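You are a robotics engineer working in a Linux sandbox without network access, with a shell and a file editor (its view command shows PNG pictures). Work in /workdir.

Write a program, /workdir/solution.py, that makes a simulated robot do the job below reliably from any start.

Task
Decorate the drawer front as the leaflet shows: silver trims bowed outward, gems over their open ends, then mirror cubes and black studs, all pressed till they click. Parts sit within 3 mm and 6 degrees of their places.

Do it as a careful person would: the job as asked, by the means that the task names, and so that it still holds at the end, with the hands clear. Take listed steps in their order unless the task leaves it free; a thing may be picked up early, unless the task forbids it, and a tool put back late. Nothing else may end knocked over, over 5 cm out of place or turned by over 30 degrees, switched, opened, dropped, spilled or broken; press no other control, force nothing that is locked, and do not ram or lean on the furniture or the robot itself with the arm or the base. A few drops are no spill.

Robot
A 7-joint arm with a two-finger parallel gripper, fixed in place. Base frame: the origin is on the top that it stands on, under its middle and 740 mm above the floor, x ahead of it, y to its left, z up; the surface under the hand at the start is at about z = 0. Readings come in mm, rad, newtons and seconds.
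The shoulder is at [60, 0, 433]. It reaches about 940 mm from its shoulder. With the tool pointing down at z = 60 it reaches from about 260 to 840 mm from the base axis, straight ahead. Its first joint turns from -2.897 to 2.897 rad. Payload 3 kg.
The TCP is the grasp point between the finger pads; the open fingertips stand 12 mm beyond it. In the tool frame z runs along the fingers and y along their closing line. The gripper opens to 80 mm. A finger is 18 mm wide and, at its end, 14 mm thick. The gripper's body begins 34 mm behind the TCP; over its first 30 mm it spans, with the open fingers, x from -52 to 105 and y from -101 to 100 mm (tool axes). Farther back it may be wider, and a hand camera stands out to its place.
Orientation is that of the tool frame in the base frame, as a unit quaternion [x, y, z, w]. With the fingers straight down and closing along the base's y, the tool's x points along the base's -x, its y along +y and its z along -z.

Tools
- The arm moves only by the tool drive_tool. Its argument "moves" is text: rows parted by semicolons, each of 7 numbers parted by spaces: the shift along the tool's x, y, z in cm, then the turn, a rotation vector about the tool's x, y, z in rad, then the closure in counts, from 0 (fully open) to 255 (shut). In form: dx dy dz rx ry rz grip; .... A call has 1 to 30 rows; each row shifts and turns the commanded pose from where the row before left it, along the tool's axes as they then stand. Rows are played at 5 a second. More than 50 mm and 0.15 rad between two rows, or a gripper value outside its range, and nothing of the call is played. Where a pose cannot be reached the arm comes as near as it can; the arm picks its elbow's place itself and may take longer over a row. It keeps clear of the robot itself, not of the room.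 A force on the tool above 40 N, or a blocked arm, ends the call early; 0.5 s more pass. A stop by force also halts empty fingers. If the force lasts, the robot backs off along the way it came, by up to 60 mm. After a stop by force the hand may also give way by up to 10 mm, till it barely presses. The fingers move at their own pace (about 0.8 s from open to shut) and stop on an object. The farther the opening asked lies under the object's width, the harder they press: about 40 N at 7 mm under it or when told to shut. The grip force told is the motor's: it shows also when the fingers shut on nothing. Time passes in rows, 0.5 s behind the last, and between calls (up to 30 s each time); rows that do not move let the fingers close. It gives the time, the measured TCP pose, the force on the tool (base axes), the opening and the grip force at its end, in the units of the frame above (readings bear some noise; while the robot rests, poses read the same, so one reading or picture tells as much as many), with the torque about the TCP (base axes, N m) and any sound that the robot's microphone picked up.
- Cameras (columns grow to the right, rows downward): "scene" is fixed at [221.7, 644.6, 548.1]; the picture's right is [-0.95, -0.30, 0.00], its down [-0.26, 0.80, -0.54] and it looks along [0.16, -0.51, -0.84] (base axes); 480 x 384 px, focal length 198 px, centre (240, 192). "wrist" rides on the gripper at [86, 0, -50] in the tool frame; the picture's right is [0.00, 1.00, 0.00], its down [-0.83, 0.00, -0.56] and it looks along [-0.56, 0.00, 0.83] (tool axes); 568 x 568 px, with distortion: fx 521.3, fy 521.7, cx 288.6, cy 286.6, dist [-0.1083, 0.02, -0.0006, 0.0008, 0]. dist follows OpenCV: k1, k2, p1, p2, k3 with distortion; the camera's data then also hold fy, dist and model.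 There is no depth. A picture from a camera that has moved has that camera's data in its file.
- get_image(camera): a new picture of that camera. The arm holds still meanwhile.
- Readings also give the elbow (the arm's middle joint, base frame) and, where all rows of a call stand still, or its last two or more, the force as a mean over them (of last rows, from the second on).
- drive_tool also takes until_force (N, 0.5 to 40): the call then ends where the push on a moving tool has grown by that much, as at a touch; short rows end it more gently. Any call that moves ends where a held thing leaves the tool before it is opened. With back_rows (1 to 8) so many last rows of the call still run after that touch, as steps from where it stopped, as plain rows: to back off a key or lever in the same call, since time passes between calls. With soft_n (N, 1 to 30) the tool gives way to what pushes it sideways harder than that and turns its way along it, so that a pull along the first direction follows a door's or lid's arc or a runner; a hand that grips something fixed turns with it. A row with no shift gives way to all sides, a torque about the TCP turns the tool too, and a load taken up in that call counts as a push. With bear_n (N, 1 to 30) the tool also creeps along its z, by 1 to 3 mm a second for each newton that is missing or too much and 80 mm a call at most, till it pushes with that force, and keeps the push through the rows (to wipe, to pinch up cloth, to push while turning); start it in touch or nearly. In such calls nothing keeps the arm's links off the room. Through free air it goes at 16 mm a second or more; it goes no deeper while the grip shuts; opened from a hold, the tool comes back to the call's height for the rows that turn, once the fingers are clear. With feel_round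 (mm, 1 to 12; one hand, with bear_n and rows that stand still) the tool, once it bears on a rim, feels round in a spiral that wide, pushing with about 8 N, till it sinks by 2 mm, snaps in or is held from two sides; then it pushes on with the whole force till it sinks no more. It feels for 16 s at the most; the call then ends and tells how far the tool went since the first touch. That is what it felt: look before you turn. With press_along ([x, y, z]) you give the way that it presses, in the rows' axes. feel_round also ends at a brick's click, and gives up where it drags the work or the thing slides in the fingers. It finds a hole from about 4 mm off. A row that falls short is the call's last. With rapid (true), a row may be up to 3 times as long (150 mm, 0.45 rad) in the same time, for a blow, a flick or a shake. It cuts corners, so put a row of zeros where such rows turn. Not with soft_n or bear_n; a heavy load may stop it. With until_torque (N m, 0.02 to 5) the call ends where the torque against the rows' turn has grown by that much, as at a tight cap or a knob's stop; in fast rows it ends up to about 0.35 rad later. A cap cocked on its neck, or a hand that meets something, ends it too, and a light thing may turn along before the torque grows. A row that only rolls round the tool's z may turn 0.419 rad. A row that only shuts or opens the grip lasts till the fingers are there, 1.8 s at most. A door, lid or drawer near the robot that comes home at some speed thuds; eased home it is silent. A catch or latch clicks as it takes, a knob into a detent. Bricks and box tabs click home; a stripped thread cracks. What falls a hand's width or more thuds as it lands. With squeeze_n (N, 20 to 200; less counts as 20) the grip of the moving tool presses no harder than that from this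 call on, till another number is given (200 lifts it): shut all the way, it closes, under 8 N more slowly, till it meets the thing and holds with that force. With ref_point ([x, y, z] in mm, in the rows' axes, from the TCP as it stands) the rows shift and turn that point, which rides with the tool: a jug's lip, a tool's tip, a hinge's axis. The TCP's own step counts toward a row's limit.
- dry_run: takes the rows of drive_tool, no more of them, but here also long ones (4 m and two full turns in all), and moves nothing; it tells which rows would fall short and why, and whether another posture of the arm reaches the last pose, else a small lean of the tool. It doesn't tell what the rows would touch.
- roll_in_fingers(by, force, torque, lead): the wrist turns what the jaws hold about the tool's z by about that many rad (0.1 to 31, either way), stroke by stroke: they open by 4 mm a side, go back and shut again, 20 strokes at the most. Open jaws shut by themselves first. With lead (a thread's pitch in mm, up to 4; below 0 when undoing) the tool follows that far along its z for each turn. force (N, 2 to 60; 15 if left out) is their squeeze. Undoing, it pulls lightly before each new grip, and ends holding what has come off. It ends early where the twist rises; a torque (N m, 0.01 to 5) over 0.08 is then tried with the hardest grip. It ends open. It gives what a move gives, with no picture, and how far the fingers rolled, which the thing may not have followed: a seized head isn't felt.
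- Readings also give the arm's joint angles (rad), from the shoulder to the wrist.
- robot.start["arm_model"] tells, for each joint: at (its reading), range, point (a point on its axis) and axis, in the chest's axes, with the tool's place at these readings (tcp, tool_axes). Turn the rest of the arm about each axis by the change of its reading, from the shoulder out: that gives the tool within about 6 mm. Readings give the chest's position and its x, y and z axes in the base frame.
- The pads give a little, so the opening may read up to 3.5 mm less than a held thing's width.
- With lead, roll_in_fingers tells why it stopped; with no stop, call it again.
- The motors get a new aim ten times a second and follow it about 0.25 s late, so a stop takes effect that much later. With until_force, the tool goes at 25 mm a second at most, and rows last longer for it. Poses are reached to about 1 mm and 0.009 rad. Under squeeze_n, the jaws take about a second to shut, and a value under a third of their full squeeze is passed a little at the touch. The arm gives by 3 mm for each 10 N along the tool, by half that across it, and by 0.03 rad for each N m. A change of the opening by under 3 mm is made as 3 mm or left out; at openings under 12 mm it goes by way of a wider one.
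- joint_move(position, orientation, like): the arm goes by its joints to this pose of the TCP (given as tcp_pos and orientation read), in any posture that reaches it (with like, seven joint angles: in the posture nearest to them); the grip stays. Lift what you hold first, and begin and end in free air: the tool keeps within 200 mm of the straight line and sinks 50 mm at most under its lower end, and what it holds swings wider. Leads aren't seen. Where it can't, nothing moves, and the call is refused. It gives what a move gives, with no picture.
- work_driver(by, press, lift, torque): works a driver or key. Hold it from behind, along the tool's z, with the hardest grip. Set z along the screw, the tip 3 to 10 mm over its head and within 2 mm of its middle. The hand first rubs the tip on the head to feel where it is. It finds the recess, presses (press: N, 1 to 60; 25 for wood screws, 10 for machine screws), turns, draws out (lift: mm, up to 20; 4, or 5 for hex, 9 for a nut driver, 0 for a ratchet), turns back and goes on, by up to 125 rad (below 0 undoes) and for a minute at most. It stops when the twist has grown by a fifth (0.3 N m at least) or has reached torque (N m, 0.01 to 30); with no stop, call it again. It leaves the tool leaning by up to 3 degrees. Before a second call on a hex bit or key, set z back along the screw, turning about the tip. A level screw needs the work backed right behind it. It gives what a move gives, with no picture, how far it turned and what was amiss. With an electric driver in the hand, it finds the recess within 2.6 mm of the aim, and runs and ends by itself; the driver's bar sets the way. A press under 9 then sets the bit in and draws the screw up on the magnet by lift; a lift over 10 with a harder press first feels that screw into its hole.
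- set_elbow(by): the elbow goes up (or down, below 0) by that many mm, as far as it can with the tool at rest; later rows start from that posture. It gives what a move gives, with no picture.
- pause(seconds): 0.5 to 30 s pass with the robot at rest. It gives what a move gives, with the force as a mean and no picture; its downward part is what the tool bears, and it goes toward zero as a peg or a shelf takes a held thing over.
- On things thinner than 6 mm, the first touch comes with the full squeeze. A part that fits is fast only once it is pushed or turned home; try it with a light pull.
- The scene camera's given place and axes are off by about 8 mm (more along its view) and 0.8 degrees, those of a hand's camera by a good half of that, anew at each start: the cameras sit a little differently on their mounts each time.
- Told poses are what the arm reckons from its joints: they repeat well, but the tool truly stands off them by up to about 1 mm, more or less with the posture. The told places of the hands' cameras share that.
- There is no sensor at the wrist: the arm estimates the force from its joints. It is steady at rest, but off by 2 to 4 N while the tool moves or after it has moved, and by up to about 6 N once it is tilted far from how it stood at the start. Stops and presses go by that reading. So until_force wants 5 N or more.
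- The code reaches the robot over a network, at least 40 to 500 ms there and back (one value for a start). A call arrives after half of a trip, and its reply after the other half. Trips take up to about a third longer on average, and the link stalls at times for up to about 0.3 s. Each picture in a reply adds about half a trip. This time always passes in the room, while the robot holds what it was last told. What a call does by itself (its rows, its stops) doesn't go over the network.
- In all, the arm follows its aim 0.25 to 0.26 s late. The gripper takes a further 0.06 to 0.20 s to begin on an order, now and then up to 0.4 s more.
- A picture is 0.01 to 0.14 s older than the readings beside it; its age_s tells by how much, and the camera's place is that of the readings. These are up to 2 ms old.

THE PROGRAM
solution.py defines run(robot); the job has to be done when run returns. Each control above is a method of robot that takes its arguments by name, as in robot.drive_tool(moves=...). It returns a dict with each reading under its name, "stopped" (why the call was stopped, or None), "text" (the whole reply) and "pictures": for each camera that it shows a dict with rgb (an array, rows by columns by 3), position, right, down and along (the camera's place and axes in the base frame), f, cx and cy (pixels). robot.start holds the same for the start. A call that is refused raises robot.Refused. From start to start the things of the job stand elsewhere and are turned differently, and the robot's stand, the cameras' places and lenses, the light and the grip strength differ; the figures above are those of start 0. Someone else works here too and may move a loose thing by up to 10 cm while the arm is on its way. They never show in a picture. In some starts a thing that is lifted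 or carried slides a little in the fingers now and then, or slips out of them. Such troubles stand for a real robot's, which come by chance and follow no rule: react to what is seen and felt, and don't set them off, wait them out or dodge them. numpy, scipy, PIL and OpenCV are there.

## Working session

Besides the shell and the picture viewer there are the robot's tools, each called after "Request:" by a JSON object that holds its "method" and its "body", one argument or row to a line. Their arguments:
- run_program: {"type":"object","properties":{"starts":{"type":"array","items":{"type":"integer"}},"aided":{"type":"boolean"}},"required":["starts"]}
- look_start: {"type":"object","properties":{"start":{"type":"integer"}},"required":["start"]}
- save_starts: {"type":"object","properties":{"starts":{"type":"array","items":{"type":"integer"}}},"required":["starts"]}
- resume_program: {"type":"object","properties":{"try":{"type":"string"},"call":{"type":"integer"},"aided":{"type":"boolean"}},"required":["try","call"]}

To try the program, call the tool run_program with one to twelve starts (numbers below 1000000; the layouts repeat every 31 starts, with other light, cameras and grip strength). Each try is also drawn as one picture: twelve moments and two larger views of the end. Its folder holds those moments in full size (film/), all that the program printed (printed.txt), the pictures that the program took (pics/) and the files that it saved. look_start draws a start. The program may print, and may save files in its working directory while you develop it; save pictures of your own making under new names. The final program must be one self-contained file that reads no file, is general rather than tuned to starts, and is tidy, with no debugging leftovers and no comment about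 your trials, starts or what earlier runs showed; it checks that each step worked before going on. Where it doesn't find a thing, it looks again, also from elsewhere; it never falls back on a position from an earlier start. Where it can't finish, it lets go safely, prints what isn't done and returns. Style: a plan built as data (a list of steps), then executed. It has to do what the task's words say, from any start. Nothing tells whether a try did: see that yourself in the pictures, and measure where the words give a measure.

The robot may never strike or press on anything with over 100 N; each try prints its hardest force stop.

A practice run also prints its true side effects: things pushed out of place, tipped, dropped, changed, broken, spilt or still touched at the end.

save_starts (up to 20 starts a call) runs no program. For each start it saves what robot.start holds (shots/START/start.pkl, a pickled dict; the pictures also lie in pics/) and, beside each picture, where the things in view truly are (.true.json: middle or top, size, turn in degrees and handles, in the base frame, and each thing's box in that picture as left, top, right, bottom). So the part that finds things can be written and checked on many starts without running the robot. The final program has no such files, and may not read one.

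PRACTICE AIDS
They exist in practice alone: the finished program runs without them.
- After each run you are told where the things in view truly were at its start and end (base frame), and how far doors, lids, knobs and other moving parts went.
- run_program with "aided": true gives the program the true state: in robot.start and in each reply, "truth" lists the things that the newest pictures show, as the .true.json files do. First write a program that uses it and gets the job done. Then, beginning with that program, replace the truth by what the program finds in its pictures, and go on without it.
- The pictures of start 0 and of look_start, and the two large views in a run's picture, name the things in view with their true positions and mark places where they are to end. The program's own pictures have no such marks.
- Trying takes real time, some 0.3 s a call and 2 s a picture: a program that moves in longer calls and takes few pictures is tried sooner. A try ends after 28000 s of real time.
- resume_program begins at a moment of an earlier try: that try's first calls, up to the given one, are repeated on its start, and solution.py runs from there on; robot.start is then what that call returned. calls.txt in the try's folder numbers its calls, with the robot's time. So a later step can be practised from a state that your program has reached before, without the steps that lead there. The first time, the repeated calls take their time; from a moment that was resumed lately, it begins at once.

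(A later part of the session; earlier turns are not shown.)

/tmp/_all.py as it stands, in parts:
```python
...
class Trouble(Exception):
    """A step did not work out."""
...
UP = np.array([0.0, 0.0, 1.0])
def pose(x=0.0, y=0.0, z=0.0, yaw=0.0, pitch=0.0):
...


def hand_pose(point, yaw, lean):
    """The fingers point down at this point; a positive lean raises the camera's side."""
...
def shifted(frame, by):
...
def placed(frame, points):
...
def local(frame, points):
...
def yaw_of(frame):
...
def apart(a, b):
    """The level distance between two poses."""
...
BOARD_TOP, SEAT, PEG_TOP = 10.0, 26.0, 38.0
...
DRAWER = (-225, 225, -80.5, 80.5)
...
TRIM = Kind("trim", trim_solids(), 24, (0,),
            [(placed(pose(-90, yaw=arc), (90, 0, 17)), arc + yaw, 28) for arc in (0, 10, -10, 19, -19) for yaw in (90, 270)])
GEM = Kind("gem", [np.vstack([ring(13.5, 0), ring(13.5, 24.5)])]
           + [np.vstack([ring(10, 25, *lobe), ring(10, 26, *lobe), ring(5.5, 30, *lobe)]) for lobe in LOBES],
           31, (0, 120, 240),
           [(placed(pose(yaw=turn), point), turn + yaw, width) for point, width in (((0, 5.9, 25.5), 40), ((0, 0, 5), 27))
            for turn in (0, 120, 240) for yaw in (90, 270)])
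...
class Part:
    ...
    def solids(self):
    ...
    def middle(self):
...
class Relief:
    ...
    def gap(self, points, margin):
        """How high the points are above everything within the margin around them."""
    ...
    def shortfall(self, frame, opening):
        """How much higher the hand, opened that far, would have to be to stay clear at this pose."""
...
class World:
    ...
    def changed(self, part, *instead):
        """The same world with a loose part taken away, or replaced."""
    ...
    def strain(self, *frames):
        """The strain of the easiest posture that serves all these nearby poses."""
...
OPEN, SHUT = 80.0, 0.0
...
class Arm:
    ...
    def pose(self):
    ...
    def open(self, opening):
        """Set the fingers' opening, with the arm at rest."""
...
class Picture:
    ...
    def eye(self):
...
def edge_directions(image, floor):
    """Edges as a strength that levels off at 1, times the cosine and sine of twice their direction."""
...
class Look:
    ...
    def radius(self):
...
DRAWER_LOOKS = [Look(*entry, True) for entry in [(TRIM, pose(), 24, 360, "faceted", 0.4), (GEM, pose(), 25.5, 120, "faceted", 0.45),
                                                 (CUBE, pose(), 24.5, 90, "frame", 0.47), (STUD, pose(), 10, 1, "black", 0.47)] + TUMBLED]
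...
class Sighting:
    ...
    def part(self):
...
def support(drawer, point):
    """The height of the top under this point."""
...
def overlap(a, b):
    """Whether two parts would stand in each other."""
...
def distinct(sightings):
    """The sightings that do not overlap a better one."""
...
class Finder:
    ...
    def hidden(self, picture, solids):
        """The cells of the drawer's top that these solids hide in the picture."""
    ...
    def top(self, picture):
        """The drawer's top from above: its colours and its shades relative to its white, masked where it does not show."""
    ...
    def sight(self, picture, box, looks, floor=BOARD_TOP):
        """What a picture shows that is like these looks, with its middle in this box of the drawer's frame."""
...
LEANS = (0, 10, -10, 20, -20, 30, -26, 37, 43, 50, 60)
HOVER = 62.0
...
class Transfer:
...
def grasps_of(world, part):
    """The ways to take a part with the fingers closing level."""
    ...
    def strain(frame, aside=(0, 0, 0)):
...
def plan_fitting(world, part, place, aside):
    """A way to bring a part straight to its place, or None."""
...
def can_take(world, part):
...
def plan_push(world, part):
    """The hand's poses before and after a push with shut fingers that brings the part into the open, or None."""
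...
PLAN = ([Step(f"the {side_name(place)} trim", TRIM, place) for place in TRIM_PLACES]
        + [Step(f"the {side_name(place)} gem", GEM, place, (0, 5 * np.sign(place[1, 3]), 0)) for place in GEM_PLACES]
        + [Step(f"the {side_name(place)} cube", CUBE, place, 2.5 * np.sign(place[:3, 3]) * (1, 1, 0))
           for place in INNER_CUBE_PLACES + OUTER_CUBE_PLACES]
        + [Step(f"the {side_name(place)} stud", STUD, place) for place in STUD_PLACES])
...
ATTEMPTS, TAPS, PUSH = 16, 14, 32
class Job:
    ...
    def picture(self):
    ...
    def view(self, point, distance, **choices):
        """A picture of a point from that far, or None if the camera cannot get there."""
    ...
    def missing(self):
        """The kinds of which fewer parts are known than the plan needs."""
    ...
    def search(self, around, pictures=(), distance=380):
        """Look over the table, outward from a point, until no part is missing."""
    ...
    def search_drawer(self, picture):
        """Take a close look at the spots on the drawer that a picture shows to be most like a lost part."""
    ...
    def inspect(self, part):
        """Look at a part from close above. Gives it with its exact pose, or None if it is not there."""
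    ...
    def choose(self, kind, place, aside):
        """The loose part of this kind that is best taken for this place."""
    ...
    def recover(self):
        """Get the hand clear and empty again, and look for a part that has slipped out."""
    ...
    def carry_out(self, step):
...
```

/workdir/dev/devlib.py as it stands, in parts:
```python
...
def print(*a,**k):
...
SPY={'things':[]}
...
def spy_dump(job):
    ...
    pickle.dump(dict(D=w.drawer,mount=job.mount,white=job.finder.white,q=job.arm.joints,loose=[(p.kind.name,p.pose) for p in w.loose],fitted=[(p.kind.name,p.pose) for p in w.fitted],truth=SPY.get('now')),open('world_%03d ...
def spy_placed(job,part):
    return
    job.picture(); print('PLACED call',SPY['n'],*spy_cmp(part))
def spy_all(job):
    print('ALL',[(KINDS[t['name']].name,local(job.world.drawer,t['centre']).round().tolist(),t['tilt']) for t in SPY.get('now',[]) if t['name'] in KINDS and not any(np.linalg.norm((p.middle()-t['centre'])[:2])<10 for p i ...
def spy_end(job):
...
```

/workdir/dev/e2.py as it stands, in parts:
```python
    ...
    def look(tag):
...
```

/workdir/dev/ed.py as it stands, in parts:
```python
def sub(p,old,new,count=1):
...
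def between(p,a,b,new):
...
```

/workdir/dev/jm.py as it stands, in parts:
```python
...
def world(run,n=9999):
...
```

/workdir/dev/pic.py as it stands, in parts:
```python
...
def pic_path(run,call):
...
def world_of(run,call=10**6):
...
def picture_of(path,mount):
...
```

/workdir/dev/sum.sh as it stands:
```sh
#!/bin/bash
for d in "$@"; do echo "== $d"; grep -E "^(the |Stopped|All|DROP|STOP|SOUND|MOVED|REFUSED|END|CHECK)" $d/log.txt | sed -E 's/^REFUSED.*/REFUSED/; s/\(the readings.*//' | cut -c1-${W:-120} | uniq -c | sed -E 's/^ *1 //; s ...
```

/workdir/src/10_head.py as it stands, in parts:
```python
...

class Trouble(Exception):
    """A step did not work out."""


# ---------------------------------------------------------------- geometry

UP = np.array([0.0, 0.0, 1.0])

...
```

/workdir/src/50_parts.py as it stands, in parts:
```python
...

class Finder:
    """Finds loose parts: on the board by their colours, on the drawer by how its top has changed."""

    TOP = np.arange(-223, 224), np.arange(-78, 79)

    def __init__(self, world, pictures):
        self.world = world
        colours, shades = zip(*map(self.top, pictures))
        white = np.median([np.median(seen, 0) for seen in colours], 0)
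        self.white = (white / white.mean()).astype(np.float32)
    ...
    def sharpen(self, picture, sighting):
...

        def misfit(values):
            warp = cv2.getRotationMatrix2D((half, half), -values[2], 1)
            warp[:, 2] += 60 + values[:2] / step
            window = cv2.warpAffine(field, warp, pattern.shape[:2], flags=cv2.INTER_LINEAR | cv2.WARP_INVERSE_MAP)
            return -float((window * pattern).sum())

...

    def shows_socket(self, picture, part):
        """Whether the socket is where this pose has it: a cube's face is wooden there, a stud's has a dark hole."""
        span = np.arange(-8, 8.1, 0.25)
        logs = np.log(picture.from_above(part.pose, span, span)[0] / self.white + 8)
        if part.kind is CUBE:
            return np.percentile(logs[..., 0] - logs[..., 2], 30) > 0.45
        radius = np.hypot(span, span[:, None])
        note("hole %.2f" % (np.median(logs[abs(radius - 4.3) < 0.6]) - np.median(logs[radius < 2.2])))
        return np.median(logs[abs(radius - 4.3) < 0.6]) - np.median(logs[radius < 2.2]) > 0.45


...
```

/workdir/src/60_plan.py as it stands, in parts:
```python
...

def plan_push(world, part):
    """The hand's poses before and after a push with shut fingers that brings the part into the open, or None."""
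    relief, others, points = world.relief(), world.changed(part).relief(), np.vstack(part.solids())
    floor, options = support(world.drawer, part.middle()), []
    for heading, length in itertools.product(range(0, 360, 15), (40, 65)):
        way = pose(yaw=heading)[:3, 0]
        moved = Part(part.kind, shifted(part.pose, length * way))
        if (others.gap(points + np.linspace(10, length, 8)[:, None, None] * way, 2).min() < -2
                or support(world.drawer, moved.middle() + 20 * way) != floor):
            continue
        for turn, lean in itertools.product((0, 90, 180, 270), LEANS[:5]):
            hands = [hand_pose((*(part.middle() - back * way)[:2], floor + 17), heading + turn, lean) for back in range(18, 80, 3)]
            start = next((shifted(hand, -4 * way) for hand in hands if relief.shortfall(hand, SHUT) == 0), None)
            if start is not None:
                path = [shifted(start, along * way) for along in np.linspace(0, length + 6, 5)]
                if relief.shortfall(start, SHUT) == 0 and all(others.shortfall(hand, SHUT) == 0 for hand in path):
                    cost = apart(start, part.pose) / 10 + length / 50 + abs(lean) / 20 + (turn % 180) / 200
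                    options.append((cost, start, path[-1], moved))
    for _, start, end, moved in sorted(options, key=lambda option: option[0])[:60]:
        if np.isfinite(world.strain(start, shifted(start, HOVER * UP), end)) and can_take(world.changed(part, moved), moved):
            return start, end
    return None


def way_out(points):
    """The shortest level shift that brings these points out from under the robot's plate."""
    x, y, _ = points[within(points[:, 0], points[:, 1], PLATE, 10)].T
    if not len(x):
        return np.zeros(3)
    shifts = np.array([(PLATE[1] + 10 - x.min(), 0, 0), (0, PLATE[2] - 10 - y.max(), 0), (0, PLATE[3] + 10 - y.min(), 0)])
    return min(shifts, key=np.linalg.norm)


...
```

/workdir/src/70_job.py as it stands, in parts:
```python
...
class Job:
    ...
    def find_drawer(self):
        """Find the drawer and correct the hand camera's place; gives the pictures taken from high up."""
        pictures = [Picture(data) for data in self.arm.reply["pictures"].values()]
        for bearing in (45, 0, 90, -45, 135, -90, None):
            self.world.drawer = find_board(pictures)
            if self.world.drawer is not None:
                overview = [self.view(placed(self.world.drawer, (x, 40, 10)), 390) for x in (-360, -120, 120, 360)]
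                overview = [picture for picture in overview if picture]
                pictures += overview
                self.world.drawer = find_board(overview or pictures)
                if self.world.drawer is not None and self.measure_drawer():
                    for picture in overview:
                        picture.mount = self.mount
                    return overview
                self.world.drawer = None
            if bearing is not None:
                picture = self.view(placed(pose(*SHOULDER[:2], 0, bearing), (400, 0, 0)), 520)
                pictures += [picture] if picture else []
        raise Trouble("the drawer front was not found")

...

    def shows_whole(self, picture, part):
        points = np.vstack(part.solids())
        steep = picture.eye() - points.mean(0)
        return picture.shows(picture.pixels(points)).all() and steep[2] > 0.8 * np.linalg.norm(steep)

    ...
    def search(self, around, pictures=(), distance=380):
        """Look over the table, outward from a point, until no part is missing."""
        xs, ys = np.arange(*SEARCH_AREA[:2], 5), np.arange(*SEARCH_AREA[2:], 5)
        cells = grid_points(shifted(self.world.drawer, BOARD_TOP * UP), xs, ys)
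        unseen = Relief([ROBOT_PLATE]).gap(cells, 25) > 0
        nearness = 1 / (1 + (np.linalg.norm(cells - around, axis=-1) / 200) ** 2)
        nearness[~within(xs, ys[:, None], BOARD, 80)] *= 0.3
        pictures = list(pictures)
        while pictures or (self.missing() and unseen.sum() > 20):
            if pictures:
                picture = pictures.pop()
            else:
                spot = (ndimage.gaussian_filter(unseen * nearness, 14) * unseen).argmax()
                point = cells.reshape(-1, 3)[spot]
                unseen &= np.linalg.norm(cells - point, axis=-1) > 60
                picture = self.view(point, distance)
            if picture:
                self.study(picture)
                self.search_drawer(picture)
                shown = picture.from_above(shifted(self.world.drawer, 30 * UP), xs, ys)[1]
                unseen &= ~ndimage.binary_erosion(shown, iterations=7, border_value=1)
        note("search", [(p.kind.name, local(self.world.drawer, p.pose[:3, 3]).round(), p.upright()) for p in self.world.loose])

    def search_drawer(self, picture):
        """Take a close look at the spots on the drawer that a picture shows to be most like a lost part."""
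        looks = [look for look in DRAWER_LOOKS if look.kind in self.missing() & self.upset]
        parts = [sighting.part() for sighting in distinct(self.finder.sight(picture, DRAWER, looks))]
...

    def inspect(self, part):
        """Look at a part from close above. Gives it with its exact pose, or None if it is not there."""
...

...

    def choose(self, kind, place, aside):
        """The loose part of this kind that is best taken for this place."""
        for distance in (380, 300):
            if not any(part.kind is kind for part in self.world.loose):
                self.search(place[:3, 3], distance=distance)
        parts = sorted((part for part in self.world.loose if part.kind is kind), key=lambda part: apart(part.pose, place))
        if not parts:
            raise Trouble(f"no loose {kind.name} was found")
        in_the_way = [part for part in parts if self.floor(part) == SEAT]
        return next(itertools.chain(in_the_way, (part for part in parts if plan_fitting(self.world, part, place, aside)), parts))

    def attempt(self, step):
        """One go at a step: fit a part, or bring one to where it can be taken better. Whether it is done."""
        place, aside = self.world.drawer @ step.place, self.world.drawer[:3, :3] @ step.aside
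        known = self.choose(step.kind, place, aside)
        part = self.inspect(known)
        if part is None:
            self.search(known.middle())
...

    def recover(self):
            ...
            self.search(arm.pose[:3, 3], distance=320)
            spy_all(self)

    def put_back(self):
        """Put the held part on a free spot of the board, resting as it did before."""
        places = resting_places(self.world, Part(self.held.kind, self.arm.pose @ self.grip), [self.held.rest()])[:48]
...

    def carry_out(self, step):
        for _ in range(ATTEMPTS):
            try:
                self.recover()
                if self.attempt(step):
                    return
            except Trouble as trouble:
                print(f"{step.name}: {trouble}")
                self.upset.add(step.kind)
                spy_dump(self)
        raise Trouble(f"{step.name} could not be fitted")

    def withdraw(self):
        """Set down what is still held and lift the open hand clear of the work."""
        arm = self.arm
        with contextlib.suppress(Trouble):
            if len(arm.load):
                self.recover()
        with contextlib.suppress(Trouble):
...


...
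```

View /tmp/v1.png

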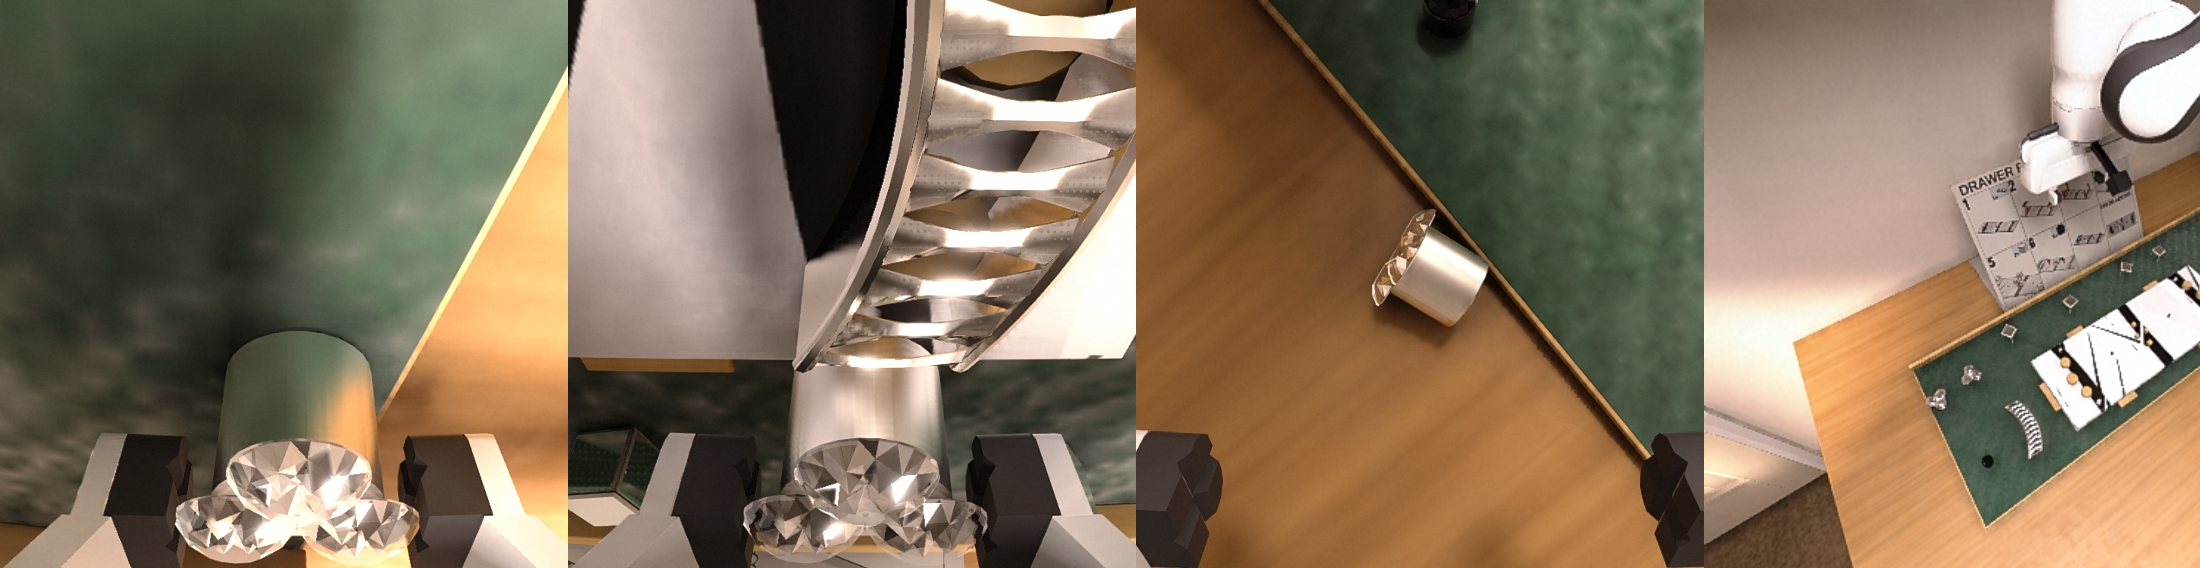

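```bash
cd /workdir && grep -H "^CHECK" runs/*/log.txt | sed 's#runs/##; s#/log.txt:CHECK##' | awk '{print $1,$5,$7,$13}' | column -c 200; cat runs/034_start24/printed.txt | tail -5 | cut -c1-400; cat dev/ed.py; cat dev/lib.py; cat build.sh; cat dev/e7.py
```

```text
def sub(p,old,new,count=1):
    s=open(p).read(); assert old in s,(p,old[:60]); open(p,'w').write(s.replace(old,new,count))
def between(p,a,b,new):
    s=open(p).read(); i=s.index(a); j=s.index(b,i) if b else len(s); open(p,'w').write(s[:i]+new+s[j:])
H,K,A,V,S,P,J,D=['/workdir/'+x for x in 'src/10_head.py src/20_kin.py src/30_arm.py src/40_vision.py src/50_parts.py src/60_plan.py src/70_job.py dev/devlib.py'.split()]
import glob,sys
sys.path.insert(0,'/workdir/dev')
_src=''.join(open(f).read() for f in sorted(glob.glob('/workdir/src/*.py')))
open('/tmp/_all.py','w').write(_src)
exec(compile(_src,'/tmp/_all.py','exec'))
exec(open('/workdir/dev/devlib.py').read().split('import builtins')[0])
import data
#!/bin/bash
cd /workdir; cat src/*.py dev/devlib.py $1 > solution.py; python -c "import solution"

_insert=Job.insert; _done=set(); _rng=[]
def insert(self,target,aside):
    arm=self.arm; n=len(self.world.fitted)
    if not _rng:
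        _rng.append(np.random.default_rng(int(abs(arm.robot.start['pictures']['wrist']['f']*1000))%10000))
        _rng.append({int(_rng[0].integers(0,2)),int(_rng[0].integers(2,4)),int(_rng[0].integers(4,6)),int(_rng[0].integers(6,8)),int(_rng[0].integers(8,10)),int(_rng[0].integers(10,12))})
    rng=_rng[0]
    if n in _rng[1] and n not in _done:
        _done.add(n); home=self.hand_for(target)
        a=shifted(home,50*UP+aside); d=(arm.pose-home)[:3,3]*(1,1,0); L=np.linalg.norm(d); d/=L
        mode=rng.choice(['hover','move','move'])
        if mode=='move':
            a=shifted(a,d*rng.uniform(50,max(60,L)))
            if not len(self.world.postures(a)[0]): a=shifted(home,50*UP+aside); mode='hover'
        arm.travel(a)
        arm.load=NO_LOAD
        if mode=='move':
            row=' '.join('%.4f'%v for v in -d@a[:3,:3]*1.5)+' 0 0 0 '
            arm.call('drive_tool',moves=';'.join(row+'60' for i in range(3))); arm.aim=arm.pose; arm.opening=61
        else: arm.open(arm.load_width+14)
        raise Trouble('DELIBERATE drop, '+mode)
    _insert(self,target,aside)
Job.insert=insertbash: column: command not found
```

```bash
cd /workdir && grep -H "^CHECK" runs/*/log.txt | sed 's#runs/##; s#/log.txt:CHECK##; s/_start/:/' | awk '{printf "%s %s/%s; ", $1,$5,$7}'; echo; ls runs/034_start24; cat runs/034_start24/calls.txt | tail -3; wc -c runs/034_start24/printed.txt
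```

```text
034:1 1.6/1; 034:15 1.6/1; 034:19 2.4/1; 034:22 2.3/1; 034:23 1.2/1; 034:24 1.6/0; 034:25 452.0/3; 034:27 308.0/44; 
calls.txt
film
film.png
log.txt
pics
printed.txt
solution.py
world_022.pkl
world_165.pkl
450 804.0 s get_image
451 806.6 s joint_move
452 806.8 s get_image
0 runs/034_start24/printed.txt
```

```bash
cd /workdir && cat > /tmp/e.py <<'E'
exec(open('/workdir/dev/ed.py').read())
between(P,'def plan_push','def way_out','''def plan_push(world, part):
    """The hand's poses before and after a push with shut fingers that brings the part into the open, or None."""
    relief, others, points = world.relief(), world.changed(part).relief(), np.vstack(part.solids())
    floor, options = support(world.drawer, part.middle()), []
    for heading, length in itertools.product(range(0, 360, 15), (40, 65)):
        way = pose(yaw=heading)[:3, 0]
        moved = Part(part.kind, shifted(part.pose, length * way))
        if (others.gap(points + np.linspace(10, length, 8)[:, None, None] * way, 2).min() < -2
                or support(world.drawer, moved.middle() + 20 * way) != floor):
            continue
        for turn, lean, height in itertools.product((0, 90, 180, 270), LEANS[:5], (floor + 17, floor + 26)):
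            hands = (hand_pose((*(part.middle() - back * way)[:2], height), heading + turn, lean) for back in range(18, 80, 3))
            start = next((shifted(hand, -4 * way) for hand in hands if relief.shortfall(hand, SHUT) == 0), None)
            if start is not None:
                path = [shifted(start, along * way) for along in np.linspace(0, length + 6, 5)]
                if relief.shortfall(start, SHUT) == 0 and all(others.shortfall(hand, SHUT) == 0 for hand in path):
                    cost = (apart(start, part.pose) + height) / 10 + length / 50 + abs(lean) / 20 + (turn % 180) / 200
                    options.append((cost, start, path[-1], moved))
    for _, start, end, moved in sorted(options, key=lambda option: option[0])[:60]:
        if np.isfinite(world.strain(start, shifted(start, HOVER * UP), end)) and can_take(world.changed(part, moved), moved):
            return start, end
    return None


''')
E
python3 /tmp/e.py; cat > /tmp/t.py <<'E'
exec(open('/workdir/dev/lib.py').read()); exec(open('/workdir/dev/pic.py').read())
note=print
for c in (248,250,264,288):
    w,F,o=world_of('034_start27',c)
    g=[p for p in w.loose if p.kind is GEM][0]
    t=time.time()
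    print(c,g.pose[:3,3],g.pose[:3,2],local(w.drawer,g.middle()),[ (x.hand[:3,3].round(),x.width,x.opening) for x in grasps_of(w,g)][:3],can_take(w,g))
    r=plan_push(w,g); print(r and (r[0][:3,3],r[1][:3,3],r[0][:3,2],yaw_of(r[0])),time.time()-t)
E
python3 /tmp/t.py
```

```text
248 [ 304.06 -149.62   13.43] [-0.68 -0.73  0.1 ] [455.77  34.09  15.05] [] False
(array([ 317.6 , -136.87,   26.  ]), array([ 285.08, -169.39,   26.  ]), array([-0., -0., -1.]), np.float64(45.0)) 1.421750545501709
250 [ 304.01 -149.83   13.43] [-0.68 -0.73  0.1 ] [455.96  34.02  15.05] [] False
(array([ 317.54, -137.06,   26.  ]), array([ 285.01, -169.58,   26.  ]), array([-0., -0., -1.]), np.float64(45.0)) 1.483011245727539
264 [ 309.12 -150.09   13.43] [-0.94 -0.32  0.1 ] [449.98  35.07  15.05] [] False
(array([ 323.99, -138.12,   26.  ]), array([ 284.16, -161.12,   26.  ]), array([-0., -0., -1.]), np.float64(30.00000000000001)) 1.0900523662567139
288 [ 309.29 -149.62   13.43] [-0.93 -0.34  0.1 ] [449.76  35.32  15.05] [] False
(array([ 324.25, -137.89,   26.  ]), array([ 284.41, -160.89,   26.  ]), array([-0., -0., -1.]), np.float64(30.00000000000001)) 1.0236949920654297
```

```bash
cd /workdir && cat > /tmp/e.py <<'E'
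exec(open('/workdir/dev/ed.py').read())
sub(S,'''class Finder:
''','''def best_fit(field, pattern, start, stride, turn):
    """The score of a pattern on a larger field, and its best shift from the middle (cells) and turn, near the start."""
    size, margin = np.array(pattern.shape[1::-1]), (len(field) - len(pattern)) / 2

    def misfit(values):
        warp = cv2.getRotationMatrix2D(tuple((size - 1) / 2), -values[2], 1)
        warp[:, 2] += margin + values[:2]
        return -float((cv2.warpAffine(field, warp, size, flags=cv2.INTER_LINEAR | cv2.WARP_INVERSE_MAP) * pattern).sum())

    simplex = np.r_[start, 0] + np.vstack([np.full(3, -0.5), np.eye(3)]) * (stride, stride, turn)
    fit = optimize.minimize(misfit, simplex[0], method="Nelder-Mead",
                            options={"initial_simplex": simplex, "xatol": 0.05, "fatol": 1e-4})
    return -fit.fun, fit.x[:2], fit.x[2]


class Finder:
''')
between(S,'''
        def misfit(values):
            warp = cv2.getRotationMatrix2D((half, half)''','''    def shows_socket''','''        score, shift, turn = best_fit(field, pattern, (0, 0), 1 / step, 0 if look.period == 1 else 60 / look.radius())
        return Sighting(score, look, sighting.place @ pose(*shift * step, 0, turn))

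    def drawer_motion(self, pictures):
        """How the drawer has moved in its own frame, going by the stripes on its top; None if they do not show."""
        def stripes(shades):
            known = ndimage.binary_erosion(~shades.mask, iterations=3)
            return edge_directions(cv2.GaussianBlur(shades.filled(0), (0, 0), 1), 0.15) * known[..., None]

        reach, fitted = 25, [solid for part in self.world.fitted for solid in part.solids()]
        shades = [np.ma.masked_where(self.hidden(picture, fitted), self.top(picture)[1]) for picture in pictures]
        field, pattern = np.pad(stripes(self.bare), ((reach,), (reach,), (0,))), stripes(np.ma.stack(shades).mean(0))
        pattern /= (pattern ** 2).sum() + 100
        start = np.array(cv2.minMaxLoc(cv2.matchTemplate(field, pattern, cv2.TM_CCORR))[3]) - reach
        score, shift, turn = best_fit(field, pattern, start, 1, 0.5)
        note("drawer motion", score, shift, turn)
        return np.linalg.inv(pose(*shift, 0, turn)) if score > 0.5 else None

''')
E
python3 /tmp/e.py; cat > /tmp/t.py <<'E'
exec(open('/workdir/dev/lib.py').read()); exec(open('/workdir/dev/pic.py').read())
note=lambda *a: None
rng=np.random.default_rng(0)
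for s in (1,15,19,22,23,24,27):
    run=f'034_start{s}'
    w,F,o=world_of(run,23); D0=w.drawer
    calls=[int(l.split()[0]) for l in open(f'/workdir/runs/{run}/calls.txt') if 'get_image' in l]
    P0=[picture_of(pic_path(run,c),o['mount']) for c in calls[4:10]]
    F=Finder(w,P0)
    P=[picture_of(pic_path(run,c),o['mount']) for c in calls[-2:]]
    out=[]
    for k in range(4):
        M=pose(*rng.normal(0,5,2),0,rng.normal(0,1)) if k else pose()
        w.drawer=D0@M
        w.fitted=[Part(st.kind,w.drawer@st.place) for st in PLAN]
        res=[]
        note=lambda *a: res.append(a[1])
        m=F.drawer_motion(P)
        if m is None: out.append('None %.2f'%res[0]); continue
        E=np.linalg.inv(D0)@w.drawer@m
        out.append('%.2f %.1f %.1f %.2f'%(res[0],E[0,3],E[1,3],yaw_of(E)))
    print(s,out)
E
python3 /tmp/t.py
```

```text
1 ['0.94 -1.0 -1.0 0.01', '0.90 -1.0 -0.7 0.11', '0.88 -1.1 -1.0 0.04', '0.55 -0.9 -0.6 0.15']
15 ['0.91 -0.0 -0.0 0.01', '0.66 -0.3 -1.0 0.05', 'None 0.50', '0.75 -0.2 -0.4 0.14']
19 ['0.87 0.0 -1.0 -0.00', '0.63 0.6 -0.4 0.05', '0.71 0.5 -0.8 -0.05', '0.82 0.5 -0.6 0.04']
22 ['0.90 0.0 -0.0 0.01', '0.71 0.4 -0.3 0.22', '0.71 0.0 -0.5 -0.05', '0.87 0.3 -0.1 0.02']
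23 ['0.96 -1.0 -1.0 0.00', '0.86 -1.3 -1.3 -0.03', '0.55 -1.2 -1.3 0.02', '0.54 -1.2 -1.2 0.21']
24 ['0.93 -0.9 -0.2 0.10', '0.64 -0.7 0.1 0.24', 'None 0.47', '0.72 -0.6 0.0 0.19']
27 ['0.85 -3.0 1.1 0.01', '0.88 -3.4 1.5 0.17', '0.60 -3.3 1.4 0.05', '0.71 -3.4 1.2 0.02']
```

```bash
cd /workdir && cat > /tmp/e.py <<'E'
exec(open('/workdir/dev/ed.py').read())
sub(S,'if score > 0.5 else None','if score > 0.4 else None')
sub(J,'''    def shows_whole(self''','''    def follow_drawer(self):
        """Look whether the drawer has been shifted; if so, all that is known of it moves along."""
        world = self.world
        pictures = list(filter(None, (self.view(placed(world.drawer, (x, 0, 30)), 230) for x in (130, -130))))
        motion = self.finder.drawer_motion(pictures) if pictures else None
        if motion is not None and max(apart(step.place, motion @ step.place) for step in PLAN) > 2.5:
            motion = world.drawer @ motion @ np.linalg.inv(world.drawer)
            world.drawer = motion @ world.drawer
            note("SHIFTED", motion)
            for part in world.fitted + world.loose:
                part.pose = motion @ part.pose

    def shows_whole(self''')
sub(J,'''        pictures = list(pictures)
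        while''','''        pictures, checked = list(pictures), []
        while''')
sub(J,'''self.search_drawer(picture)
''','''self.search_drawer(picture, checked)
''')
between(J,'    def search_drawer','    def inspect','''    def search_drawer(self, picture, checked):
        """Take a close look at the spots on the drawer, not yet checked, that a picture shows to be most like a lost part."""
        looks = [look for look in DRAWER_LOOKS if look.kind in self.missing() & self.upset]
        parts = [sighting.part() for sighting in distinct(self.finder.sight(picture, DRAWER, looks))]
        for part in [part for part in parts if not any(overlap(part, other) for other in self.world.loose + checked)][:3]:
            if part.kind in self.missing():
                checked.append(part)
                self.inspect(part)

''')
between(J,'    def choose','        part = self.inspect(known)','''    def choose(self, kind, place, aside):
        """The loose part of this kind that is best taken for this place."""
        for distance in (380, 300):
            if not any(part.kind is kind for part in self.world.loose):
                self.upset.add(kind)
                self.search(place[:3, 3], distance=distance)
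        parts = sorted((part for part in self.world.loose if part.kind is kind), key=lambda part: apart(part.pose, place))
        if not parts:
            raise DeadEnd(f"no loose {kind.name} was found")
        in_the_way = [part for part in parts if self.floor(part) == SEAT]
        return next(itertools.chain(in_the_way, (part for part in parts if plan_fitting(self.world, part, place, aside)), parts))

    def attempt(self, step):
        """One go at a step: fit a part, or bring one to where it can be taken better. Whether it is done."""
        place, aside = self.world.drawer @ step.place, self.world.drawer[:3, :3] @ step.aside
        known = self.choose(step.kind, place, aside)
''')
sub(H,'''class Trouble(Exception):
    """A step did not work out."""
''','''class Trouble(Exception):
    """A step did not work out, but may be tried again."""


class DeadEnd(Exception):
    """The job cannot go on."""
''')
sub(J,'raise Trouble("the drawer front was not found")','raise DeadEnd("the drawer front was not found")')
sub(J,'''            spy_all(self)

''','''            spy_all(self)
        self.follow_drawer()

''')
between(J,'    def carry_out','    def withdraw','''    def carry_out(self, step):
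        """Try a step till it is done."""
        troubled = False
        for _ in range(ATTEMPTS):
            try:
                if troubled:
                    self.recover()
                troubled = False
                if self.attempt(step):
                    return
            except Trouble as trouble:
                print(f"{step.name}: {trouble}")
                troubled = True
                self.upset.add(step.kind)
                spy_dump(self)
        raise DeadEnd(f"{step.name} could not be fitted")

''')
sub(J,'''    except Trouble as trouble:
        print(f"Stopped: {trouble}.''','''    except (Trouble, DeadEnd) as trouble:
        print(f"Stopped: {trouble}.''')
between(D,'def spy_placed','def spy_all','''def spy_placed(job,part):
    if not SPY['aided'] or part.kind not in (TRIM,GEM): return
    job.picture(); Dt=SPY['drawer front']; Dt=pose(*Dt['centre'][:2],0,Dt['yaw'])
    print('PLACED',part.kind.name,[(local(Dt,t['centre'])[:2].round(1).tolist(),round(t['yaw']-yaw_of(Dt))%360) for t in SPY['now'] if t['name']=='bowed trim' and t['centre'][2]>30])
''')
E
python3 /tmp/e.py; ./build.sh
```

```text
(no output)
```

Request:
{"method": "run_program", "body": {
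  "starts": [27,28,29,30,19,22],
  "aided": true
}}

```text
start 27: the program ran to its end; ended at 824 s after 467 calls; force stops 0; side effects: none; picture: runs/035_start27/film.png
truly, at the start (base frame, mm): bowed trim middle [234.0, 595.0, 22.0], turned -94.0 degrees; bowed trim middle [236.0, -5.0, 22.0], turned -86.0 degrees; gem plug middle [376.0, 633.0, 25.0], turned -38.0 degrees; gem plug middle [369.0, 711.0, 25.0], turned 161.0 degrees; gem plug middle [416.0, -107.0, 25.0], turned -173.0 degrees; gem plug middle [297.0, -162.0, 13.0], turned -32.0 degrees; mirror cube middle [421.0, 525.0, 22.0], turned -57.0 degrees; mirror cube middle [410.0, 374.0, 22.0], turned 104.0 degrees; mirror cube middle [415.0, 206.0, 22.0], turned -134.0 degrees; mirror cube middle [410.0, 105.0, 22.0], turned -83.0 degrees; black gem stud middle [225.0, 680.0, 19.0], turned -90.0 degrees; black gem stud middle [225.0, -90.0, 19.0], turned -90.0 degrees; leaflet middle [577.0, 295.0, 133.0], turned -90.0 degrees; green project board middle [305.0, 295.0, 13.0], turned -90.0 degrees; drawer front middle [260.0, 295.0, 24.0], turned -90.0 degrees
truly, at the end (base frame, mm): bowed trim middle [259.0, 466.0, 38.0], turned 91.0 degrees; bowed trim middle [260.0, 122.0, 38.0], turned -90.0 degrees; gem plug middle [192.0, 132.0, 41.0], turned -91.0 degrees; gem plug middle [326.0, 460.0, 41.0], turned 151.0 degrees; gem plug middle [325.0, 134.0, 41.0], turned 150.0 degrees; gem plug middle [198.0, 460.0, 41.0], turned 150.0 degrees; mirror cube middle [235.0, 294.0, 38.0], turned -90.0 degrees; mirror cube middle [260.0, 307.0, 38.0], turned 180.0 degrees; mirror cube middle [260.0, 282.0, 38.0], turned -180.0 degrees; mirror cube middle [285.0, 294.0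, 38.0], turned -90.0 degrees; black gem stud middle [260.0, 374.0, 35.0], turned -88.0 degrees; black gem stud middle [260.0, 214.0, 35.0], turned -31.0 degrees; drawer front middle [260.0, 294.0, 24.0], turned -90.0 degrees; green project board middle [305.0, 295.0, 13.0], turned -90.0 degrees; leaflet middle [577.0, 295.0, 133.0], turned -90.0 degrees

start 28: the program ran to its end; ended at 771 s after 455 calls; force stops 0; side effects: none; picture: runs/035_start28/film.png
truly, at the start (base frame, mm): bowed trim middle [234.0, 645.0, 22.0], turned -94.0 degrees; bowed trim middle [251.0, 55.0, 22.0], turned 132.0 degrees; gem plug middle [444.0, 668.0, 25.0], turned -2.0 degrees; gem plug middle [422.0, 754.0, 25.0], turned -123.0 degrees; gem plug middle [389.0, 43.0, 25.0], turned -164.0 degrees; gem plug middle [221.0, -86.0, 25.0], turned 124.0 degrees; mirror cube middle [427.0, 527.0, 22.0], turned -173.0 degrees; mirror cube middle [425.0, 479.0, 22.0], turned -127.0 degrees; mirror cube middle [428.0, 264.0, 22.0], turned -58.0 degrees; mirror cube middle [410.0, 155.0, 22.0], turned -83.0 degrees; black gem stud middle [240.0, 704.0, 19.0], turned -145.0 degrees; black gem stud middle [270.0, -33.0, 19.0], turned -13.0 degrees; drawer front middle [260.0, 345.0, 24.0], turned -90.0 degrees; green project board middle [305.0, 345.0, 13.0], turned -90.0 degrees; leaflet middle [582.0, 349.0, 133.0], turned -91.0 degrees
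truly, at the end (base frame, mm): bowed trim middle [260.0, 518.0, 38.0], turned 90.0 degrees; bowed trim middle [261.0, 173.0, 38.0], turned -89.0 degrees; gem plug middle [196.0, 511.0, 41.0], turned 150.0 degrees; gem plug middle [325.0, 506.0, 41.0], turned 31.0 degrees; gem plug middle [325.0, 185.0, 41.0], turned 150.0 degrees; gem plug middle [197.0, 185.0, 41.0], turned 150.0 degrees; mirror cube middle [234.0, 345.0, 38.0], turned 180.0 degrees; mirror cube middle [259.0, 358.0, 38.0], turned 179.0 degrees; mirror cube middle [260.0, 333.0, 38.0], turned -90.0 degrees; mirror cube middle [285.0, 345.0, 38.0], turned -90.0 degrees; black gem stud middle [259.0, 425.0, 35.0], turned -148.0 degrees; black gem stud middle [260.0, 265.0, 35.0], turned -13.0 degrees; drawer front middle [259.0, 345.0, 24.0], turned -90.0 degrees; green project board middle [304.0, 345.0, 13.0], turned -90.0 degrees; leaflet middle [582.0, 349.0, 133.0], turned -91.0 degrees

start 29: the program ran to its end; ended at 659 s after 411 calls; force stops 0; side effects: none; picture: runs/035_start29/film.png
truly, at the start (base frame, mm): bowed trim middle [234.0, 645.0, 22.0], turned -94.0 degrees; bowed trim middle [236.0, 45.0, 22.0], turned -86.0 degrees; gem plug middle [423.0, 630.0, 25.0], turned -84.0 degrees; gem plug middle [354.0, 753.0, 25.0], turned 18.0 degrees; gem plug middle [442.0, -14.0, 25.0], turned 110.0 degrees; gem plug middle [286.0, -60.0, 25.0], turned 75.0 degrees; mirror cube middle [426.0, 568.0, 22.0], turned 68.0 degrees; mirror cube middle [426.0, 410.0, 22.0], turned -155.0 degrees; mirror cube middle [418.0, 212.0, 22.0], turned 137.0 degrees; mirror cube middle [410.0, 155.0, 22.0], turned -83.0 degrees; black gem stud middle [257.0, 731.0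, 19.0], turned -99.0 degrees; black gem stud middle [234.0, -44.0, 19.0], turned 141.0 degrees
truly, at the end (base frame, mm): bowed trim middle [260.0, 518.0, 38.0], turned 89.0 degrees; bowed trim middle [259.0, 172.0, 38.0], turned -90.0 degrees; gem plug middle [321.0, 507.0, 41.0], turned -90.0 degrees; gem plug middle [197.0, 505.0, 41.0], turned 30.0 degrees; gem plug middle [321.0, 182.0, 41.0], turned -91.0 degrees; gem plug middle [197.0, 179.0, 41.0], turned 30.0 degrees; mirror cube middle [234.0, 345.0, 38.0], turned 90.0 degrees; mirror cube middle [260.0, 332.0, 38.0], turned 180.0 degrees; mirror cube middle [260.0, 357.0, 38.0], turned 180.0 degrees; mirror cube middle [285.0, 345.0, 38.0], turned -90.0 degrees; black gem stud middle [260.0, 425.0, 35.0], turned -98.0 degrees; black gem stud middle [260.0, 265.0, 35.0], turned 172.0 degrees; drawer front middle [260.0, 345.0, 24.0], turned -90.0 degrees; green project board middle [305.0, 345.0, 13.0], turned -90.0 degrees; leaflet middle [577.0, 345.0, 133.0], turned -90.0 degrees

start 30: the program ran to its end; ended at 914 s after 544 calls; force stops 1, the hardest at 40 N; side effects: none; picture: runs/035_start30/film.png
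truly, at the start (base frame, mm): bowed trim middle [234.0, 595.0, 22.0], turned -94.0 degrees; bowed trim middle [236.0, -5.0, 22.0], turned -86.0 degrees; gem plug middle [428.0, 326.0, 25.0], turned -167.0 degrees; gem plug middle [401.0, 692.0, 25.0], turned 23.0 degrees; gem plug middle [225.0, -135.0, 25.0], turned 128.0 degrees; gem plug middle [358.0, -120.0, 25.0], turned 54.0 degrees; mirror cube middle [410.0, 485.0, 22.0], turned -98.0 degrees; mirror cube middle [416.0, 416.0, 22.0], turned -153.0 degrees; mirror cube middle [401.0, 207.0, 22.0], turned -130.0 degrees; mirror cube middle [399.0, 83.0, 22.0], turned 167.0 degrees; black gem stud middle [253.0, 746.0, 9.0], turned 128.0 degrees; drawer front middle [260.0, 295.0, 24.0], turned -90.0 degrees; green project board middle [305.0, 295.0, 13.0], turned -90.0 degrees
truly, at the end (base frame, mm): bowed trim middle [258.0, 467.0, 38.0], turned 91.0 degrees; bowed trim middle [259.0, 121.0, 38.0], turned -90.0 degrees; gem plug middle [325.0, 129.0, 41.0], turned 31.0 degrees; gem plug middle [325.0, 455.0, 41.0], turned 29.0 degrees; gem plug middle [197.0, 134.0, 41.0], turned 151.0 degrees; gem plug middle [196.0, 455.0, 41.0], turned 30.0 degrees; mirror cube middle [234.0, 294.0, 38.0], turned -89.0 degrees; mirror cube middle [259.0, 307.0, 38.0], turned -90.0 degrees; mirror cube middle [259.0, 282.0, 38.0], turned -180.0 degrees; mirror cube middle [285.0, 295.0, 38.0], turned -180.0 degrees; black gem stud middle [259.0, 215.0, 35.0], turned -20.0 degrees; drawer front middle [259.0, 295.0, 24.0], turned -90.0 degrees; green project board middle [305.0, 295.0, 13.0], turned -90.0 degrees; leaflet middle [577.0, 295.0, 133.0], turned -90.0 degrees

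start 19: the program ran to its end; ended at 833 s after 490 calls; force stops 0; side effects: none; picture: runs/035_start19/film.png
truly, at the start (base frame, mm): bowed trim middle [234.0, 645.0, 22.0], turned -94.0 degrees; bowed trim middle [236.0, 45.0, 22.0], turned -86.0 degrees; gem plug middle [422.0, 661.0, 25.0], turned -59.0 degrees; gem plug middle [408.0, 760.0, 25.0], turned 75.0 degrees; gem plug middle [439.0, -27.0, 25.0], turned 20.0 degrees; gem plug middle [285.0, -42.0, 25.0], turned 116.0 degrees; mirror cube middle [427.0, 519.0, 22.0], turned 128.0 degrees; mirror cube middle [410.0, 460.0, 22.0], turned -93.0 degrees; mirror cube middle [415.0, 244.0, 22.0], turned 23.0 degrees; mirror cube middle [410.0, 155.0, 22.0], turned -83.0 degrees; black gem stud middle [225.0, 730.0, 19.0], turned -90.0 degrees; black gem stud middle [225.0, -40.0, 19.0], turned -90.0 degrees; leaflet middle [577.0, 345.0, 133.0], turned -90.0 degrees; green project board middle [305.0, 345.0, 13.0], turned -90.0 degrees; drawer front middle [260.0, 345.0, 24.0], turned -90.0 degrees
truly, at the end (base frame, mm): bowed trim middle [259.0, 517.0, 38.0], turned 90.0 degrees; bowed trim middle [259.0, 171.0, 38.0], turned -89.0 degrees; gem plug middle [325.0, 510.0, 41.0], turned 150.0 degrees; gem plug middle [197.0, 505.0, 41.0], turned 29.0 degrees; gem plug middle [197.0, 179.0, 41.0], turned 31.0 degrees; gem plug middle [326.0, 184.0, 41.0], turned 150.0 degrees; mirror cube middle [285.0, 344.0, 38.0], turned -180.0 degrees; mirror cube middle [260.0, 357.0, 38.0], turned 0.0 degrees; mirror cube middle [260.0, 332.0, 38.0], turned 90.0 degrees; mirror cube middle [234.0, 344.0, 38.0], turned -90.0 degrees; black gem stud middle [260.0, 424.0, 35.0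], turned -90.0 degrees; black gem stud middle [260.0, 264.0, 35.0], turned -103.0 degrees; drawer front middle [260.0, 344.0, 24.0], turned -90.0 degrees; green project board middle [305.0, 345.0, 13.0], turned -90.0 degrees; leaflet middle [577.0, 345.0, 133.0], turned -90.0 degrees

start 22: the program ran to its end; ended at 618 s after 404 calls; force stops 0; side effects: none; picture: runs/035_start22/film.png
truly, at the start (base frame, mm): bowed trim middle [245.0, 621.0, 22.0], turned -81.0 degrees; bowed trim middle [236.0, 45.0, 22.0], turned -86.0 degrees; gem plug middle [407.0, 454.0, 25.0], turned -98.0 degrees; gem plug middle [304.0, 729.0, 25.0], turned 115.0 degrees; gem plug middle [428.0, 54.0, 25.0], turned 69.0 degrees; gem plug middle [388.0, -33.0, 25.0], turned 50.0 degrees; mirror cube middle [410.0, 535.0, 22.0], turned -98.0 degrees; mirror cube middle [399.0, 368.0, 22.0], turned 127.0 degrees; mirror cube middle [410.0, 230.0, 22.0], turned -88.0 degrees; mirror cube middle [406.0, 165.0, 22.0], turned 18.0 degrees; black gem stud middle [237.0, 700.0, 19.0], turned -133.0 degrees; drawer front middle [260.0, 345.0, 24.0], turned -90.0 degrees; green project board middle [305.0, 345.0, 13.0], turned -90.0 degrees
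truly, at the end (base frame, mm): bowed trim middle [260.0, 518.0, 38.0], turned 89.0 degrees; bowed trim middle [259.0, 171.0, 38.0], turned -90.0 degrees; gem plug middle [321.0, 508.0, 41.0], turned -90.0 degrees; gem plug middle [197.0, 510.0, 41.0], turned 150.0 degrees; gem plug middle [322.0, 182.0, 41.0], turned -90.0 degrees; gem plug middle [198.0, 179.0, 41.0], turned 30.0 degrees; mirror cube middle [235.0, 345.0, 38.0], turned -90.0 degrees; mirror cube middle [260.0, 332.0, 38.0], turned 90.0 degrees; mirror cube middle [260.0, 357.0, 38.0], turned 0.0 degrees; mirror cube middle [286.0, 345.0, 38.0], turned 0.0 degrees; black gem stud middle [260.0, 265.0, 35.0], turned -129.0 degrees; black gem stud middle [260.0, 425.0, 35.0], turned -91.0 degrees; drawer front middle [260.0, 345.0, 24.0], turned -90.0 degrees; green project board middle [305.0, 345.0, 13.0], turned -90.0 degrees; leaflet middle [577.0, 345.0, 133.0], turned -90.0 degrees
```

```bash
cd /workdir && dev/sum.sh runs/035_* | grep -v REFUSED; for d in runs/035_*; do echo $d; grep -E "^PLACED|^drawer motion|^push|SHIFTED" $d/log.txt | sed 's/PLACED//' | tr -d ' ' | tr '\n' ' ' | cut -c1-500; echo; done
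```

```text
== runs/035_start19
the right cube: the cube has slid in the fingers
the far cube: the cube has slid in the fingers
All parts are fitted.
END 827.6 calls 454 fitted 12
CHECK 12 worst off 1.6 yaw 1 z 0 tilt 0 yaws 100101000000
== runs/035_start22
All parts are fitted.
END 612.1 calls 370 fitted 12
CHECK 12 worst off 2.4 yaw 1 z 0 tilt 0 yaws 010000000000
== runs/035_start27
the right trim: the fingers did not close on the trim as expected
DROP call 224 joint_move 432.1 [264.7, -159.7, 78.2] 0.0
the near left gem: the part slipped out of the fingers
All parts are fitted.
END 819.0 calls 434 fitted 12
CHECK 12 worst off 1.2 yaw 1 z 0 tilt 0 yaws 010110000000
== runs/035_start28
MOVED call 191 drive_tool green project board [305.0, 345.0, 13.0] -90.0 -> [303.0, 345.0, 13.0] -90.0
the near left gem: the gem has slid in the fingers
MOVED call 256 drive_tool drawer front [260.0, 345.0, 24.0] -90.0 -> [258.0, 346.0, 24.0] -90.0
MOVED call 358 drive_tool drawer front [258.0, 346.0, 24.0] -90.0 -> [260.0, 345.0, 24.0] -90.0
All parts are fitted.
END 765.7 calls 425 fitted 12
CHECK 12 worst off 2.1 yaw 1 z 0 tilt 0 yaws 100010010000
== runs/035_start29
All parts are fitted.
END 654.1 calls 379 fitted 12
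CHECK 12 worst off 1.6 yaw 1 z 0 tilt 0 yaws 011000000000
== runs/035_start30
STOP call 44 drive_tool stopped in row 2: the force on the tool passed its limit at 40 N 
the right stud: the arm finds no way to where it has to go
All parts are fitted.
END 908.0 calls 464 fitted 12
CHECK 12 worst off 2.2 yaw 1 z 0 tilt 0 yaws 011110000100
runs/035_start19
trim[([173.0,-1.0],1)] trim[([-172.0,0.0],180),([173.0,-0.0],1)] gem[([-173.0,0.0],180),([173.0,-1.0],0)] gem[([-172.0,0.0],180),([173.0,-1.0],0)] gem[([-172.0,0.0],180),([173.0,-1.0],0)] gem[([-172.0,-1.0],180),([173.0,-1.0],0)] drawermotion0.8775968551635742[-0.0.]-0.00859709065403675 drawermotion0.9214569926261902[-1.-0.01]0.0009579483617892818 

runs/035_start22
trim[([173.0,-1.0],0)] trim[([-173.0,2.0],179),([173.0,-1.0],0)] gem[([-173.0,2.0],179),([173.0,-1.0],0)] gem[([-173.0,2.0],179),([173.0,-0.0],0)] gem[([-173.0,0.0],179),([173.0,-1.0],0)] gem[([-174.0,0.0],179),([173.0,-1.0],0)] 

runs/035_start27
drawermotion0.9258981347084045[0.010.]-0.0004520303394284905 trim[([173.0,1.0],1)] trim[([-173.0,-1.0],181),([172.0,-0.0],0)] gem[([-173.0,-1.0],181),([172.0,-1.0],0)] gem[([-173.0,-1.0],181),([172.0,-1.0],0)] gem[([-173.0,-1.0],181),([172.0,-1.0],0)] pushgem[317.82-136.6426.][285.29-169.1726.] drawermotion0.8980639576911926[0.01-0.01]0.0016187855876120694 gem[([-173.0,-1.0],181),([172.0,-1.0],0)] 

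runs/035_start28
trim[([172.0,2.0],1)] trim[([-173.0,0.0],180),([172.0,2.0],1)] gem[([-173.0,1.0],180),([171.0,1.0],1)] gem[([-173.0,1.0],180),([171.0,1.0],1)] gem[([-173.0,1.0],180),([171.0,1.0],1)] drawermotion0.8811211585998535[1.1.91]-0.034711326206824114 gem[([-173.0,-1.0],180),([171.0,-0.0],1)] 

runs/035_start29
trim[([173.0,-1.0],1)] trim[([-173.0,0.0],180),([173.0,-0.0],1)] gem[([-173.0,0.0],180),([173.0,-1.0],1)] gem[([-173.0,0.0],180),([173.0,-0.0],0)] gem[([-172.0,0.0],180),([173.0,-0.0],0)] gem[([-173.0,1.0],179),([173.0,-0.0],0)] 

runs/035_start30
trim[([173.0,-0.0],1)] trim[([-172.0,-1.0],181),([173.0,-1.0],1)] gem[([-172.0,-1.0],181),([173.0,-1.0],1)] gem[([-172.0,-1.0],181),([173.0,-0.0],0)] gem[([-172.0,-2.0],181),([173.0,-0.0],0)] gem[([-172.0,-1.0],181),([173.0,-0.0],0)] drawermotion0.8956926465034485[-1.0.98]-0.01302994749759592 
```

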